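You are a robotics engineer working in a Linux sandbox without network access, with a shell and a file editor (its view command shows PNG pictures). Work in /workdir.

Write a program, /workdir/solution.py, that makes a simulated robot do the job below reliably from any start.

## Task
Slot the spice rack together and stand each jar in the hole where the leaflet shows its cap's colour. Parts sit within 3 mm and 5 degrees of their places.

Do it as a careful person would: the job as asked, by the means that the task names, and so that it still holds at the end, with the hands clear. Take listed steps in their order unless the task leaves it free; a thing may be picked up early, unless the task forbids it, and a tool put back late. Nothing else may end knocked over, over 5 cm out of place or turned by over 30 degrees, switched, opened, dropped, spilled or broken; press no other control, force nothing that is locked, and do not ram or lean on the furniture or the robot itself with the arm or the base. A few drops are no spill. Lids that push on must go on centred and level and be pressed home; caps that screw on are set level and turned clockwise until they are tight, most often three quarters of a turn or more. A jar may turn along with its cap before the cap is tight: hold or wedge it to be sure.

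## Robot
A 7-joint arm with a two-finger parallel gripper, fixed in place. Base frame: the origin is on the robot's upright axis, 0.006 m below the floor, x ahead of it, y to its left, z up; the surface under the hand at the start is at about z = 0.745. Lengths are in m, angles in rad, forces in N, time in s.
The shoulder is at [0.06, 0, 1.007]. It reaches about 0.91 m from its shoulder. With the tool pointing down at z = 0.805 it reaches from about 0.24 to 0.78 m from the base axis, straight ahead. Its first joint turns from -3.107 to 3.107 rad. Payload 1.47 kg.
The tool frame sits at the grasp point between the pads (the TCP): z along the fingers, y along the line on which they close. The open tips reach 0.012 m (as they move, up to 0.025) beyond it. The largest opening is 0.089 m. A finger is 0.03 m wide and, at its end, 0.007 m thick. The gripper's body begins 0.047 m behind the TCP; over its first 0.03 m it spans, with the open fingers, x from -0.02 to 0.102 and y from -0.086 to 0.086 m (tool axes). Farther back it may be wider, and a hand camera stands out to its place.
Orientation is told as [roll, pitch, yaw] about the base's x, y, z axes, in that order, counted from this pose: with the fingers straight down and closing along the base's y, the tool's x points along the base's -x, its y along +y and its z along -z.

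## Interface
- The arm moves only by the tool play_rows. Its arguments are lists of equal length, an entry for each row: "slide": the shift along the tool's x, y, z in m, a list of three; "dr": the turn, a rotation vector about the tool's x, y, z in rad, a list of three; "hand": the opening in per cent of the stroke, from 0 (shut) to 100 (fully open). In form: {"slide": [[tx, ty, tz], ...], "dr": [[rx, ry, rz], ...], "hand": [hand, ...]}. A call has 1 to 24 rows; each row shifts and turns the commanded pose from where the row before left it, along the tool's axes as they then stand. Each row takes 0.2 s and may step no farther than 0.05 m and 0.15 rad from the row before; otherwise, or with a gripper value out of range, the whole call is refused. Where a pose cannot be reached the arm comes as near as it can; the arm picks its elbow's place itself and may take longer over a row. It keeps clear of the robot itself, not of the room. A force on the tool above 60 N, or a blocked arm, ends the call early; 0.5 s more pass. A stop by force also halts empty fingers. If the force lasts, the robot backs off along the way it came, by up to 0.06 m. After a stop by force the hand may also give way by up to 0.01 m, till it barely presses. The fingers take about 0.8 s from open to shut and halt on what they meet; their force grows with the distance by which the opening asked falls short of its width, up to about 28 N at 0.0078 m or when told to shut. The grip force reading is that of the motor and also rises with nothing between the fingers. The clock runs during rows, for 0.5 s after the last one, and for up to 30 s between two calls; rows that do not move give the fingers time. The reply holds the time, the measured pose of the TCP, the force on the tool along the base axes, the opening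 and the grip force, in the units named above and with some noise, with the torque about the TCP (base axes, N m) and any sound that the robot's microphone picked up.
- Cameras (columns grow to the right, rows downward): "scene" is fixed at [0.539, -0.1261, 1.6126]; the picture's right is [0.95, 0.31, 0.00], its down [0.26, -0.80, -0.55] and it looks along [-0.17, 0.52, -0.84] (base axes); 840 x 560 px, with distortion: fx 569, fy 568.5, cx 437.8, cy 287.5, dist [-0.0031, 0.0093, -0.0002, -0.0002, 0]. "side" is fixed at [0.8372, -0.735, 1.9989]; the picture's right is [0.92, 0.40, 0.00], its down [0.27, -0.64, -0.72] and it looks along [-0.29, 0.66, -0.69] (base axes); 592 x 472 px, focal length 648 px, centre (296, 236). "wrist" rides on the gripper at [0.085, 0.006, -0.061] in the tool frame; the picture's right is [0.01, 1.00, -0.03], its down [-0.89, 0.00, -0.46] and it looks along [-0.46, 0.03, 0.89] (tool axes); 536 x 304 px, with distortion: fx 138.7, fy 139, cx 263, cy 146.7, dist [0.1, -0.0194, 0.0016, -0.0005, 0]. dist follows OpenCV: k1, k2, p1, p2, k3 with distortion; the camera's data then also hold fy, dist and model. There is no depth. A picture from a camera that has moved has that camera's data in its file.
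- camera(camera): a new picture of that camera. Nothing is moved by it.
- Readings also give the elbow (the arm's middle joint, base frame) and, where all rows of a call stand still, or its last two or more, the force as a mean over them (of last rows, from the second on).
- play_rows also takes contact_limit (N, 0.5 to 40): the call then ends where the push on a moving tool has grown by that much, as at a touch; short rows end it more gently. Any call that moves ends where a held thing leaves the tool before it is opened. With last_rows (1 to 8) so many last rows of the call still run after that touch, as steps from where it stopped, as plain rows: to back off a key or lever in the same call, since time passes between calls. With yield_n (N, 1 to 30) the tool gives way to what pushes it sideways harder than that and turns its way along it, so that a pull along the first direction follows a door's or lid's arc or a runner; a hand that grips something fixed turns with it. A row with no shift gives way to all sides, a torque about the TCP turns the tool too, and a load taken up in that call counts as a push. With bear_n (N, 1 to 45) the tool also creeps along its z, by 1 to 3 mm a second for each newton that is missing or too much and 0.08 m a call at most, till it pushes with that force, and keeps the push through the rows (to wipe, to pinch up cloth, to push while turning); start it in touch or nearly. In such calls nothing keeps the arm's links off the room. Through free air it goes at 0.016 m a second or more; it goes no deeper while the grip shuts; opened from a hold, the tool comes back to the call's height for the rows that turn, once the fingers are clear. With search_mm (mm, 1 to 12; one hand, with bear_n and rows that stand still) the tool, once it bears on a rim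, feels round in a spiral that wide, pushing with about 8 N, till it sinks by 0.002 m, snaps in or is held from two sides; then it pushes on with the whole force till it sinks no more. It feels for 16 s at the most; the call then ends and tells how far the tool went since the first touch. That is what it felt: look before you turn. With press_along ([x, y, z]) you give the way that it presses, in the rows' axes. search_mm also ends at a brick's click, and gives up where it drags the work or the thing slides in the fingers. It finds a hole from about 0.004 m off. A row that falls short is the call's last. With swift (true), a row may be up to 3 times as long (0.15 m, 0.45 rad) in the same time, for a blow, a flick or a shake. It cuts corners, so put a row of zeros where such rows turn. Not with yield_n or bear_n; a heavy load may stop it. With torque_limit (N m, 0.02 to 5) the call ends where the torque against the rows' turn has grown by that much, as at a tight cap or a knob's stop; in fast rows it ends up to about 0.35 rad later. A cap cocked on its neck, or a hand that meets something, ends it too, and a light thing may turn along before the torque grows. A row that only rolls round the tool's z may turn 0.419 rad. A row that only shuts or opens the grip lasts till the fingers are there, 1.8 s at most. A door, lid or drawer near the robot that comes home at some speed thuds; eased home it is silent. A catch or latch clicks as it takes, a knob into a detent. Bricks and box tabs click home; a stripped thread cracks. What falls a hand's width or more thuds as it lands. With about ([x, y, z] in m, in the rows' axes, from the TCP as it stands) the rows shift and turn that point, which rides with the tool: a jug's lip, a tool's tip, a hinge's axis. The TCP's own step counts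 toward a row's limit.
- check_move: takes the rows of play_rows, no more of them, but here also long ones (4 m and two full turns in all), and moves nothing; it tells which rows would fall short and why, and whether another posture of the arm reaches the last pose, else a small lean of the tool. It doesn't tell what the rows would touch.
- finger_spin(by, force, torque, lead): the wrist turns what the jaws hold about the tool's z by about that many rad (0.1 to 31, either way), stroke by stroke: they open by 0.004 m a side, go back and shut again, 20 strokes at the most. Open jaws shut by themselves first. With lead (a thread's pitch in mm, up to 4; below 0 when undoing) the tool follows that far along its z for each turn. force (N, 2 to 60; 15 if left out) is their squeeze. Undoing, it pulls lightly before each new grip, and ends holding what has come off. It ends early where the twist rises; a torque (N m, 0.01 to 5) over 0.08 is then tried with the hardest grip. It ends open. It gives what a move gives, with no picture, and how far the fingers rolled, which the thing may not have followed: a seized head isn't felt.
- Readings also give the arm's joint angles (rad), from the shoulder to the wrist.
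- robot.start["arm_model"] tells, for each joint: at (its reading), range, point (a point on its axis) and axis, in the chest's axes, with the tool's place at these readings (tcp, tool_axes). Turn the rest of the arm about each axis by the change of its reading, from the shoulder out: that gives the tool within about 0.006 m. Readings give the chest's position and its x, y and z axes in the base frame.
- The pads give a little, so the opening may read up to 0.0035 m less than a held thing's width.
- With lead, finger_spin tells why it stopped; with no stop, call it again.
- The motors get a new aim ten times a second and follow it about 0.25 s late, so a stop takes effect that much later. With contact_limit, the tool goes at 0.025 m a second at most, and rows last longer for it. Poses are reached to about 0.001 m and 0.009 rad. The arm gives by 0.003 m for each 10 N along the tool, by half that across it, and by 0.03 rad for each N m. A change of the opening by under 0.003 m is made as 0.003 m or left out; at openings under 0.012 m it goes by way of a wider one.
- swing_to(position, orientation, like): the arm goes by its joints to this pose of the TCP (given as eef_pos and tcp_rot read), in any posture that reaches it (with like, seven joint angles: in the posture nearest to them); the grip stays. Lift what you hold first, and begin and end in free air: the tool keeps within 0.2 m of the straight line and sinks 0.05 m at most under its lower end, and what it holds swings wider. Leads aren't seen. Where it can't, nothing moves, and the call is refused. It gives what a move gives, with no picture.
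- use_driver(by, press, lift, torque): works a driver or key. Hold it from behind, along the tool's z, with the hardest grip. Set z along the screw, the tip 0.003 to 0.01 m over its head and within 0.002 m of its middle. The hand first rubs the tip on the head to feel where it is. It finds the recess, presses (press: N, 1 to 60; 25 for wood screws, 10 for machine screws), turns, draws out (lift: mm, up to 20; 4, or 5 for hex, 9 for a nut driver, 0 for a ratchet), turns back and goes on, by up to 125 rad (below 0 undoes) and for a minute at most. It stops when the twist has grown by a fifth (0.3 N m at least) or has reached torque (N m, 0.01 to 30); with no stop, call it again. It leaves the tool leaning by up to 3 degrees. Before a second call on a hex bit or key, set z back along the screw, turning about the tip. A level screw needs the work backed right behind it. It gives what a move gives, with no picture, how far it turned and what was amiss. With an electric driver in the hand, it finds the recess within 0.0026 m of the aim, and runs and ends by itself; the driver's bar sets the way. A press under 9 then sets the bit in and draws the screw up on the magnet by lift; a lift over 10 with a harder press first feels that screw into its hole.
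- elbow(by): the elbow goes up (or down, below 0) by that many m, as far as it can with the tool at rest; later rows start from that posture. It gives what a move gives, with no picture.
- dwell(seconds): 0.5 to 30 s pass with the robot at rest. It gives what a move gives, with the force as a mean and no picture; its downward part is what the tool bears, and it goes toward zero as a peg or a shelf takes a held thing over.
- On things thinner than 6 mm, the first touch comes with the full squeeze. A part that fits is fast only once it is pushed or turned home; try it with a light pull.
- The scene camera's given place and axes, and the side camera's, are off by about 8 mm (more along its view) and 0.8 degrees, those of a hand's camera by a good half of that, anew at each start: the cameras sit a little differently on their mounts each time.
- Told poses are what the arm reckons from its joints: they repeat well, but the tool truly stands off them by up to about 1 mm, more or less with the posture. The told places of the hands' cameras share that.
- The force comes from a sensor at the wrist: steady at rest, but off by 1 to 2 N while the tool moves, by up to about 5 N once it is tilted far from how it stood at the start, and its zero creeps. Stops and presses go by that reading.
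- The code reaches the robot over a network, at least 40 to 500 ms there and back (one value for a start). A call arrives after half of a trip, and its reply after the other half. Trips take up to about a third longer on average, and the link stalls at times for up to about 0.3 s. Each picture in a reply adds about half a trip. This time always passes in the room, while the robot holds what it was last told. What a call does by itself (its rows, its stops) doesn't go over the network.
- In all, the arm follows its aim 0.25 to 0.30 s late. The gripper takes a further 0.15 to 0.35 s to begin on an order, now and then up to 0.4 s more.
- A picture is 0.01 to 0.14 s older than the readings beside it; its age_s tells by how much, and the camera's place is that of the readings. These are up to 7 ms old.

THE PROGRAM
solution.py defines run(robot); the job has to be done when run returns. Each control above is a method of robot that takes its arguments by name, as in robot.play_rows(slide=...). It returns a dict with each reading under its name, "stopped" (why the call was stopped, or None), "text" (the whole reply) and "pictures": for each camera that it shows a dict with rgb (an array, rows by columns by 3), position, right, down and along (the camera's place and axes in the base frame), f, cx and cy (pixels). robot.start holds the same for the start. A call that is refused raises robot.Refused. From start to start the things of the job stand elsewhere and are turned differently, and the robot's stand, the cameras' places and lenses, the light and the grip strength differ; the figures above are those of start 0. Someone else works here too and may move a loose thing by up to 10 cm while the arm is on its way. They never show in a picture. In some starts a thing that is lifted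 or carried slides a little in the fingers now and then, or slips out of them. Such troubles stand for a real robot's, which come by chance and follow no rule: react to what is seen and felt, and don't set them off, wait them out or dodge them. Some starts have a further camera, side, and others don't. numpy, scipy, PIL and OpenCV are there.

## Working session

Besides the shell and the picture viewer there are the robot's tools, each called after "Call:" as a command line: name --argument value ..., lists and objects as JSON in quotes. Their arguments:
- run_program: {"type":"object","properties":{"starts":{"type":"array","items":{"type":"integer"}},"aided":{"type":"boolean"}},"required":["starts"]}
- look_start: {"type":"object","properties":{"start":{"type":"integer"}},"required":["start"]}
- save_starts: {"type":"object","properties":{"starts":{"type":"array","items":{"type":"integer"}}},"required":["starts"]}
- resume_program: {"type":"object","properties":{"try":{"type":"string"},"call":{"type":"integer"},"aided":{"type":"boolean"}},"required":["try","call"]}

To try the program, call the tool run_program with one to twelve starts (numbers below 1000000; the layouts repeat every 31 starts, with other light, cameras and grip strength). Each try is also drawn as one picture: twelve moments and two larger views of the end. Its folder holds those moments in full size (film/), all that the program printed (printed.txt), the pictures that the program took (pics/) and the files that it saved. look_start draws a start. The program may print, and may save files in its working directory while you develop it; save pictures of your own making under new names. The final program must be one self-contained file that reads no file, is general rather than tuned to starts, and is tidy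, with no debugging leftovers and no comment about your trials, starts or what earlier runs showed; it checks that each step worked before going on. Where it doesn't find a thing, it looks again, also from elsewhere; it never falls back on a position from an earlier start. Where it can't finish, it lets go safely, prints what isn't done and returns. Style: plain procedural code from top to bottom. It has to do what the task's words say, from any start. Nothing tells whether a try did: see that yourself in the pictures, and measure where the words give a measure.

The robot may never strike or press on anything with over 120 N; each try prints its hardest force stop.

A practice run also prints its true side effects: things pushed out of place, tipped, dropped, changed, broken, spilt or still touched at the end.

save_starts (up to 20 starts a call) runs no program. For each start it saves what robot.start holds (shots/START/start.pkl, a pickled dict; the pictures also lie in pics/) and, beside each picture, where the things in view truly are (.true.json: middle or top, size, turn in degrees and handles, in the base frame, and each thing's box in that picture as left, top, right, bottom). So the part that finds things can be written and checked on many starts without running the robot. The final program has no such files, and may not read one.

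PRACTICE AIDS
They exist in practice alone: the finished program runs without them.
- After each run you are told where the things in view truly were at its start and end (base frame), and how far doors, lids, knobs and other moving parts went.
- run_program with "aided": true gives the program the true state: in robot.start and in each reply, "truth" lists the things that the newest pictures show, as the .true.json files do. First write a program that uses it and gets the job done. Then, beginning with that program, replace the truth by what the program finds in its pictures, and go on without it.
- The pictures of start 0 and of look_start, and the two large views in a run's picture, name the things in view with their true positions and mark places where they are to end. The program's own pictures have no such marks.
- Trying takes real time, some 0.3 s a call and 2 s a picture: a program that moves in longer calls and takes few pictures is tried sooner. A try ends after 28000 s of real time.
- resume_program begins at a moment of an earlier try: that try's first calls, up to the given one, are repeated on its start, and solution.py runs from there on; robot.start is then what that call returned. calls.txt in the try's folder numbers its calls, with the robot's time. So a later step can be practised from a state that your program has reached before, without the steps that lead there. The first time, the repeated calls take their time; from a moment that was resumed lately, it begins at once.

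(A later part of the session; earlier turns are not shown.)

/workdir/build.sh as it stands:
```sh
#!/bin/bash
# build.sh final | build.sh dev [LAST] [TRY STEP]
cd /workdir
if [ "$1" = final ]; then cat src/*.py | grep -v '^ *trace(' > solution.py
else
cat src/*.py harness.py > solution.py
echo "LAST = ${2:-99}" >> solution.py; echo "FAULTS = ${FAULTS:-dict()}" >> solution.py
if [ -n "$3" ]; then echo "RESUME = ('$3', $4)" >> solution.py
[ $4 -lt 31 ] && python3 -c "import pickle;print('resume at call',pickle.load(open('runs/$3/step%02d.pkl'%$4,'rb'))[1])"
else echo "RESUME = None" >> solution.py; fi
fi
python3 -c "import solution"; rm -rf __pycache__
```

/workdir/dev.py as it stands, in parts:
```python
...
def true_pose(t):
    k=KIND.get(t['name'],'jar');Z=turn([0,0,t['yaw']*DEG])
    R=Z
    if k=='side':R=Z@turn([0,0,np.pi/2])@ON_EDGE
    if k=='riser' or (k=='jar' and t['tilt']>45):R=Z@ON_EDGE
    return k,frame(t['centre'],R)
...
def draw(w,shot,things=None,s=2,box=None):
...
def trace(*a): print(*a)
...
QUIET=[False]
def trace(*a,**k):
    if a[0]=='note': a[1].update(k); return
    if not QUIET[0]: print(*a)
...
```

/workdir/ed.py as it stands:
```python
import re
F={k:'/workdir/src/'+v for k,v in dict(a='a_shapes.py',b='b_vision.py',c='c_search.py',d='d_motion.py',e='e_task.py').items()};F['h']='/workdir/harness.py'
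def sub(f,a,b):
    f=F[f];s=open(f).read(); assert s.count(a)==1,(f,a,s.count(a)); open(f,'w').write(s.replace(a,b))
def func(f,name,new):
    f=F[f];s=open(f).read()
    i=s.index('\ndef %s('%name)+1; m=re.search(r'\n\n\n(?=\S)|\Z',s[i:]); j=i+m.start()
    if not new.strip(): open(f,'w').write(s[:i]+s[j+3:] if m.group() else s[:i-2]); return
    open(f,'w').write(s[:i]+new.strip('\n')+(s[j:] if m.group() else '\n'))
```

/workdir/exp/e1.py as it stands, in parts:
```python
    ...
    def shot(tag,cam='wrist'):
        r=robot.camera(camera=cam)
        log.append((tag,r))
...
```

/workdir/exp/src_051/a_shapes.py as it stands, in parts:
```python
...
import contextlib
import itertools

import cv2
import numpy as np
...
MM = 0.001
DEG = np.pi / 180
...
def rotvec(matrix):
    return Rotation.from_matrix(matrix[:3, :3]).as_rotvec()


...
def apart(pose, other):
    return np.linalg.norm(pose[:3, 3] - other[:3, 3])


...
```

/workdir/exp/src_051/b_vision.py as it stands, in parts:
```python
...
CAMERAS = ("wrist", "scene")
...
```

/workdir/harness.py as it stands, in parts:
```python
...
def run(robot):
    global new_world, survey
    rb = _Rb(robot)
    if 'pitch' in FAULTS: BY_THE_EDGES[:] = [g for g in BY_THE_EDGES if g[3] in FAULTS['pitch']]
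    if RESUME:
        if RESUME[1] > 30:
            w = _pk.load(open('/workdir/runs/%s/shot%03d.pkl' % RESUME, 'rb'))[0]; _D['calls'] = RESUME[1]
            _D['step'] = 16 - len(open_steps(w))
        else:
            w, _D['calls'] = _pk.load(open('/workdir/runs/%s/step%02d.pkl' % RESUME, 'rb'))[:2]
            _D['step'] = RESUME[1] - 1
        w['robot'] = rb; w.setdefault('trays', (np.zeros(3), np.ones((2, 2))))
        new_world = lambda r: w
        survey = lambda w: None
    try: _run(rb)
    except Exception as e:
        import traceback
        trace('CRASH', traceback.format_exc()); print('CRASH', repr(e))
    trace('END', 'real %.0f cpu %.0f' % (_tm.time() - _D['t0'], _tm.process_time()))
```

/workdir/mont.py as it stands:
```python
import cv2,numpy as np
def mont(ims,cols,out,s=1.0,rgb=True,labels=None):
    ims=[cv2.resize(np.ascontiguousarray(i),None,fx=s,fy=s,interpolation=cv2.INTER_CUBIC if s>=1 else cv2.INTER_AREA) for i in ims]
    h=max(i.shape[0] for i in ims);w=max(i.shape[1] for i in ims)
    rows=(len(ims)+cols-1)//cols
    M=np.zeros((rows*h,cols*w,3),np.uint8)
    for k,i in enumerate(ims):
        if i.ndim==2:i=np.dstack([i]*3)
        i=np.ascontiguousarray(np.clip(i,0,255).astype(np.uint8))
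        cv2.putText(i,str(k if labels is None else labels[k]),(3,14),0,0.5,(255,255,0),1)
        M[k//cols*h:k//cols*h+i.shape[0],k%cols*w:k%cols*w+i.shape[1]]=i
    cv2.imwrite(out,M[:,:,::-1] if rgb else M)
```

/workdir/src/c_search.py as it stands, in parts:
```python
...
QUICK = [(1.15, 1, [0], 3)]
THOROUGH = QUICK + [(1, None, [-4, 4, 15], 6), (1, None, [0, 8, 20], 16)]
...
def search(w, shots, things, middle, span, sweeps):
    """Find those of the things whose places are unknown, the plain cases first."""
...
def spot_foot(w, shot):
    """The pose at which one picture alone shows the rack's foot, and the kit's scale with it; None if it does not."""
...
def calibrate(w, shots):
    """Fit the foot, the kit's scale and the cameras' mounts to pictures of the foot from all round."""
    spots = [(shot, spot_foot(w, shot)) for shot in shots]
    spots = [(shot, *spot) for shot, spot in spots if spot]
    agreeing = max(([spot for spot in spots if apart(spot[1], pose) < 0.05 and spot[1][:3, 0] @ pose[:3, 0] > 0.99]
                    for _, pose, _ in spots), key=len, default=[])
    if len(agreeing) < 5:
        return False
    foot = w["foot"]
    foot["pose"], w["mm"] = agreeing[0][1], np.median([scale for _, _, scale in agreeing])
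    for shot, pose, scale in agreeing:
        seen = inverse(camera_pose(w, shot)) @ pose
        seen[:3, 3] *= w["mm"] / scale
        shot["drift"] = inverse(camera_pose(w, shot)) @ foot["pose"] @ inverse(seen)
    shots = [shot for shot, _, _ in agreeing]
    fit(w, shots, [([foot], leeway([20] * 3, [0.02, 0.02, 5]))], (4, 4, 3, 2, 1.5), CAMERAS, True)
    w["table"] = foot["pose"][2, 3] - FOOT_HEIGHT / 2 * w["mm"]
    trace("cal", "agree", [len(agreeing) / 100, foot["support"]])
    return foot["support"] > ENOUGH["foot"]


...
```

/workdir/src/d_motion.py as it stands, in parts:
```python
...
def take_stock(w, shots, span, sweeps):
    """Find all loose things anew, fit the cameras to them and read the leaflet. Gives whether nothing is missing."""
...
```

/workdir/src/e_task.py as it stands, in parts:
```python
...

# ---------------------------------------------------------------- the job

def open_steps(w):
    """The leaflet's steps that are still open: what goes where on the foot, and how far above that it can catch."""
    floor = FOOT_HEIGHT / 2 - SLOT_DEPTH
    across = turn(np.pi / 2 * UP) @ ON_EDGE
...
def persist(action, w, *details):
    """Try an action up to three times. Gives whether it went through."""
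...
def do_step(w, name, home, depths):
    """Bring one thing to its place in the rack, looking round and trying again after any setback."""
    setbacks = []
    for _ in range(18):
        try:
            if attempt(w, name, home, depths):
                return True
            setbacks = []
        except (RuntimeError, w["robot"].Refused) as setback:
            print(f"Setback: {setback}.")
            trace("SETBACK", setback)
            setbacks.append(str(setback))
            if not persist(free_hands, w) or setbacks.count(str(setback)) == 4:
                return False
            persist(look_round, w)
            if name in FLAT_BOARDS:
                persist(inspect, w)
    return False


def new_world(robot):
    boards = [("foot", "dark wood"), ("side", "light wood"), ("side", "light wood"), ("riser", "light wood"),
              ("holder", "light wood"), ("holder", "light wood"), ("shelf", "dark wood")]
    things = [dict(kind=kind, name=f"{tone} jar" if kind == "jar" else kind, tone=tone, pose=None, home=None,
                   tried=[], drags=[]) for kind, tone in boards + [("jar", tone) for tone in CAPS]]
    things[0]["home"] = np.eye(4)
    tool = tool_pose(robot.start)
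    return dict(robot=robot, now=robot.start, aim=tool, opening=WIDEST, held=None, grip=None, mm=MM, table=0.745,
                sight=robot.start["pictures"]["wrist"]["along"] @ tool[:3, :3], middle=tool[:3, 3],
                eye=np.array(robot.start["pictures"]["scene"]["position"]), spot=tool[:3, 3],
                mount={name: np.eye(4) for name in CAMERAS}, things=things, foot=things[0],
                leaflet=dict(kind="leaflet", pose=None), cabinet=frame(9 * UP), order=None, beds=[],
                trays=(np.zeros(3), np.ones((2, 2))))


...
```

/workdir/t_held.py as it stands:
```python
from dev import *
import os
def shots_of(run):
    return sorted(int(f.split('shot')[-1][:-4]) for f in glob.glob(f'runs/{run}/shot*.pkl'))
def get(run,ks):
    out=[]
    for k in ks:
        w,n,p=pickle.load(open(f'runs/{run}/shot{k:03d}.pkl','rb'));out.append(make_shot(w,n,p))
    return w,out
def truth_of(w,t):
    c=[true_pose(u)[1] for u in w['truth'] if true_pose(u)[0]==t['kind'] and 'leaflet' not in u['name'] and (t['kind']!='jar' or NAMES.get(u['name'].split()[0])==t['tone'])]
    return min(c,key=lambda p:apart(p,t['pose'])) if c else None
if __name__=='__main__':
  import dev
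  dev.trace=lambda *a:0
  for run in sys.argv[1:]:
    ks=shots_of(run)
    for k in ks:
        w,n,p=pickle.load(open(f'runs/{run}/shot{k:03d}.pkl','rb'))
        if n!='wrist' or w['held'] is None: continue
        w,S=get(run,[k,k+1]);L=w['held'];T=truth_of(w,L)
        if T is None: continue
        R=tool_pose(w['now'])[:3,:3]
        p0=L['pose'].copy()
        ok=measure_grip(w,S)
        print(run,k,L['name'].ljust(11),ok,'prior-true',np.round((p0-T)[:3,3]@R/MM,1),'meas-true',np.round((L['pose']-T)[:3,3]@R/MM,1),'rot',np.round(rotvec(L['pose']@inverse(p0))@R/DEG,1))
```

```bash
cd /workdir && cat t_survey.py; grep -h "cal agree" runs/*/trace.txt | awk '{print $4}' | sort | uniq -c; grep "cal agree \[0.0[5678]" runs/*/trace.txt | cut -c1-90; cat > t_199.py <<'EOF'
from t_held import *
run='052_start199';ks=[k for k in shots_of(run) if k<=25];print(ks)
w,S=get(run,ks[1:])
T=true_pose(w['truth'][0])[1];print(T[:3,3],w['table'],w['truth'][0]['foot_top_z'])
QUIET[0]=True
for s in S:
    r=spot_foot(w,s);print(s['name'],np.round((r[0]-T)[:3,3]/MM),round(r[0][:3,0]@T[:3,0],4),r[1])
    if s['name']=='scene':
        f=dict(w['foot'],pose=r[0]);w2=dict(w,mm=r[1],things=[f])
        cv2.imwrite('v/a.png',draw(w2,s,s=2)[...,::-1])
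EOF
python3 t_199.py
```

```text
"""t_survey.py PREFIX : replay the survey's first two stages on saved shots"""
from t_held import *
import dev,re
from multiprocessing import Pool
def one(d):
    run=d[5:];log=[];t0=time.process_time()
    dev.trace=lambda *a,**k:log.append(a)
    try: c=int(re.search(r'\[(\d+)\] survey',open(d+'/trace.txt').read())[1])
    except Exception: return run,'no data'
    w,S=get(run,[k for k in shots_of(run) if 2<k<=c])
    order=['foot','side','riser','holder','shelf','jar'];w['things'].sort(key=lambda t:order.index(t['kind']))
    take_stock(w,S,0.45,QUICK);stage=take_stock(w,S,0.45,THOROUGH)
    bad=[];lo={}
    want=[NAMES[u['name'].split()[0]] for u in w['truth'] if u['name'].endswith(' jar')]
    ok=w['order'] is not None and [c for c in w['order'] if c in want]==want
    for t in w['things']:
        if t['pose'] is None: bad.append(t['name']+' NONE');continue
        T=truth_of(w,t)
        if T is not None and apart(T,t['pose'])>0.003: bad.append('%s %.0f'%(t['name'],apart(T,t['pose'])/MM))
        lo[t['kind'][:2]]=min(lo.get(t['kind'][:2],1),round(float(merit(w,S,t)),2))
    return run,stage,'order',ok,len(want),bad,*lo.values(),'plan',[a[4][:2] for a in log if a[1]=='plan'][-1],'%.0fs'%(time.process_time()-t0)
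if __name__=='__main__':
    cv2.setNumThreads(1)
    for r in Pool(2).imap(one,[d for a in sys.argv[1:] for d in sorted(glob.glob('runs/%s*'%a))]): print(*r,flush=True)
      3 [0.08,
    107 [0.09,
runs/009_start3/trace.txt:[20] cal agree [0.08, np.float64(0.8879054282842682)]
runs/012_start3/trace.txt:[21] cal agree [0.08, np.float64(0.8356305049109688)]
runs/052_start199/trace.txt:[25] cal agree [0.08, np.float64(0.8521823000064424)]
[0, 3, 4, 7, 9, 12, 15, 17, 20, 23, 25]
[0.455 0.429 0.758] 0.745 [0.749, 0.767]
scene [ 21. -36.  -2.] 1.0 0.00105
scene [ 39. -49. -18.] 0.9999 0.0010833333333333333
wrist [ 4.  2. -2.] 1.0 0.00105
wrist [ 2. -0. -3.] 1.0 0.00105
wrist [-0.  1.  5.] 1.0 0.0010166666666666666
wrist [-3. -2. -3.] 1.0 0.00105
wrist [-8. -6. -9.] 1.0 0.0010833333333333333
wrist [-17.   9. -17.] 1.0 0.0011166666666666666
wrist [-2.  3. -3.] 1.0 0.00105
wrist [-1.  6. -3.] 1.0 0.00105
```

View /workdir/v/a.png

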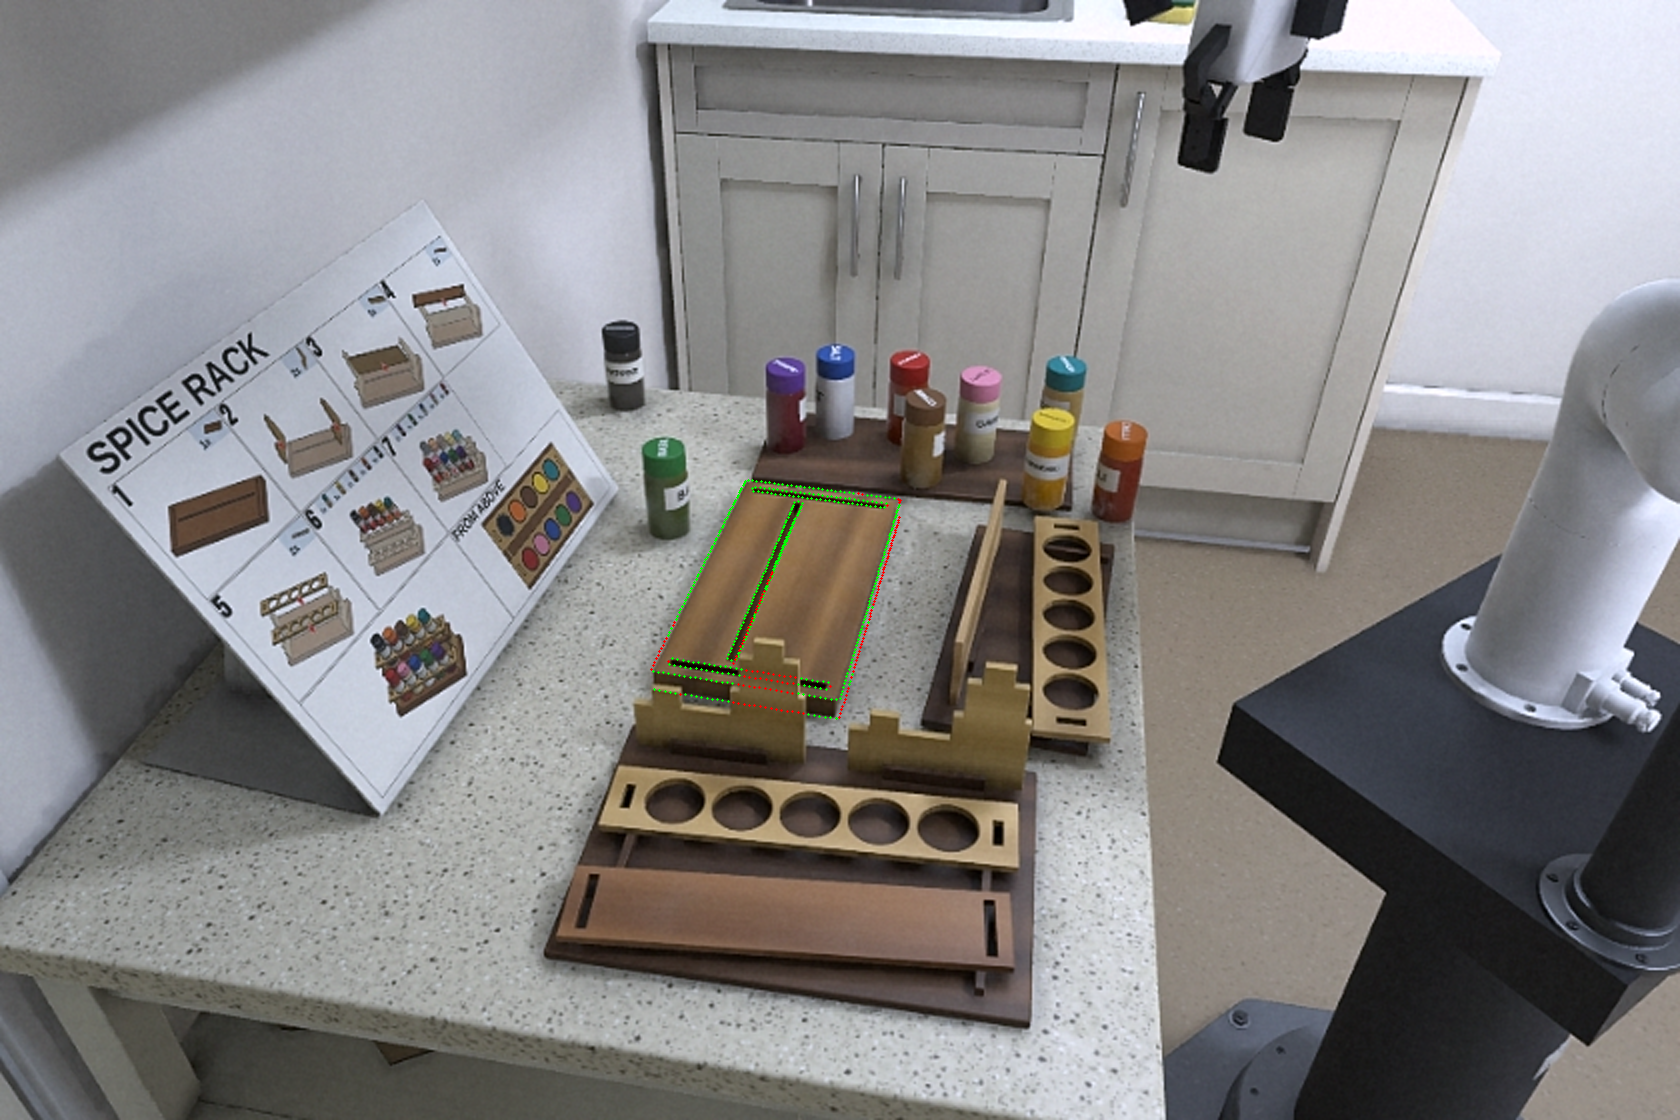

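```bash
cd /workdir && for f in runs/*/trace.txt; do grep -m2 "spot foot" $f | tail -1 | grep -o "0\.[0-9][0-9]" | head -1; done | sort | head -12 | tr '\n' ' '; echo; cat > /tmp/e.py <<'EOF'
import sys; sys.path.insert(0,'/workdir')
from ed import *
sub('c','''    agreeing = max(([spot for spot in spots if apart(spot[1], pose) < 0.05 and spot[1][:3, 0] @ pose[:3, 0] > 0.99]
                    for _, pose, _ in spots), key=len, default=[])
    if len(agreeing) < 5:
        return False
    foot = w["foot"]
    foot["pose"], w["mm"] = agreeing[0][1], np.median([scale for _, _, scale in agreeing])
''','''    agreeing = max(([(shot, pose, scale) for shot, pose, scale in spots if pose[:3, 0] @ other[:3, 0] > 0.99
                     and apart(pose, other) < 0.2 * apart(pose, shot["told"])]
                    for _, other, _ in spots), key=len, default=[])
    if len(agreeing) < 5 or {shot["name"] for shot, _, _ in agreeing} != set(CAMERAS):
        return False
    foot = w["foot"]
    _, foot["pose"], w["mm"] = min(agreeing, key=lambda spot: sum(apart(spot[1], pose) for _, pose, _ in agreeing))
''')
sub('e','''            if not persist(free_hands, w) or setbacks.count(str(setback)) == 4:''','''            if not persist(free_hands, w) or setbacks.count(str(setback)) == 4 or w["now"]["time"] > PATIENCE:''')
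sub('e','''# ---------------------------------------------------------------- the job
''','''# ---------------------------------------------------------------- the job

PATIENCE = 3600  # after so many seconds, a step that meets a setback is given up

''')
EOF
python3 /tmp/e.py
cat > t_cal2.py <<'EOF'
from t_held import *
import dev,re
from multiprocessing import Pool
def one(d):
    run=d[5:];log=[];dev.trace=lambda *a,**k:log.append(a)
    tx=open(d+'/trace.txt').read()
    c=int(re.search(r'\[(\d+)\] cal agree',tx)[1]);c2=int(re.search(r'\[(\d+)\] survey',tx)[1])
    ks=[k for k in shots_of(run) if k<=c][-9:]
    w,S=get(run,ks);ok=calibrate(w,S);T=true_pose(w['truth'][0])[1]
    r='%s %s %s foot err %s scale %.3f/%.3f'%(run,ok,np.round(log[-1][2],2),np.round((w['foot']['pose']-T)[:3,3]/MM,1),w['mm']/MM,w['truth'][0]['size'][0]/0.27)
    if '199' in run:
        w2,S2=get(run,[k for k in shots_of(run) if c<k<=c2]);S+=S2;w['truth']=w2['truth']
        take_stock(w,S,0.45,QUICK);r+=str(take_stock(w,S,0.45,THOROUGH))
        r+=str([(t['name'],None if t['pose'] is None else truth_of(w,t) is not None and round(apart(truth_of(w,t),t['pose'])/MM,1).item()) for t in w['things']])
    return r+' mount %s %s'%(np.round(w['mount']['scene'][:3,3]/MM),np.round(rotvec(w['mount']['scene'])/DEG,1))
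if __name__=='__main__':
    cv2.setNumThreads(1)
    for r in Pool(2).imap(one,[d for a in sys.argv[1:] for d in sorted(glob.glob('runs/%s*'%a))]): print(r,flush=True)
EOF
timeout 560 python3 t_cal2.py 052
```

```text
0.72 0.73 0.75 0.75 0.75 0.77 0.79 0.79 0.79 0.79 0.80 0.81 
052_start199 True [0.09 0.84] foot err [ 0.8 -0.3  0.3] scale 0.999/1.007True[('foot', 1.0), ('side', 1.1), ('side', 3.6), ('riser', 0.9), ('holder', 1.6), ('holder', 1.1), ('shelf', 1.6), ('red jar', 1.1), ('orange jar', 0.3), ('yellow jar', 0.7), ('green jar', 0.7), ('teal jar', 1.1), ('blue jar', 0.4), ('purple jar', False), ('pink jar', 1.0), ('brown jar', 1.3), ('black jar', 2.4)] mount [-1.  2. -9.] [-1.  -0.9 -0.3]
052_start200 True [0.09 0.91] foot err [-0.3 -0.2  0.1] scale 0.972/0.970 mount [-4. -8. 11.] [0.  0.4 0.6]
052_start201 True [0.09 0.9 ] foot err [0.3 0.3 0.3] scale 1.072/1.078 mount [ 6. -6. 10.] [-0.4  0.2 -0.2]
052_start202 True [0.09 0.9 ] foot err [ 0.3 -0.7 -0.4] scale 0.949/0.956 mount [-2.  5. -3.] [-0.3  0.  -0.1]
052_start203 True [0.09 0.86] foot err [-0.6  0.3 -0.4] scale 1.056/1.056 mount [-3.  2.  3.] [-0.1  0.1 -0. ]
052_start204 True [0.09 0.89] foot err [ 0.4  0.6 -0.5] scale 0.937/0.948 mount [-4.  0.  9.] [-0.3 -0.1  0.6]
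052_start205 True [0.09 0.9 ] foot err [0.3 0.3 0.1] scale 1.026/1.037 mount [ 0. -6.  9.] [0.1 0.4 0.3]
052_start206 True [0.09 0.89] foot err [ 0.1 -0.7  0.3] scale 1.003/1.007 mount [  3. -12.   3.] [0.3 0.  0.8]
052_start207 True [0.09 0.87] foot err [ 0.5 -0.3 -0. ] scale 0.921/0.926 mount [-4. -1. 17.] [-0.4  0.1 -0.3]
052_start208 True [0.09 0.87] foot err [0.4 0.1 0.1] scale 0.975/0.985 mount [-2.  3. 24.] [ 0.3 -0.9  0.5]
```

```bash
cd /workdir && cat > /tmp/e.py <<'EOF'
import sys; sys.path.insert(0,'/workdir')
from ed import *
sub('e','or w["now"]["time"] > PATIENCE:','or time.process_time() > w["deadline"]:')
sub('e','PATIENCE = 3600  # after so many seconds, a step that meets a setback is given up','PATIENCE = 3600  # after so many seconds of computing, a step that meets a setback is given up')
sub('e','trays=(np.zeros(3), np.ones((2, 2))))','trays=(np.zeros(3), np.ones((2, 2))), deadline=time.process_time() + PATIENCE)')
sub('a','import itertools\n','import itertools\nimport time\n')
sub('h',"w['robot'] = rb;","w['robot'] = rb; w['deadline'] = 2000;")
EOF
grep -c '"deadline"' src/e_task.py || python3 /tmp/e.py; ./build.sh dev 1; rm -f runs/052_start199/shot[1-9][0-9][0-9][0-9].pkl
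```

```text
0
```

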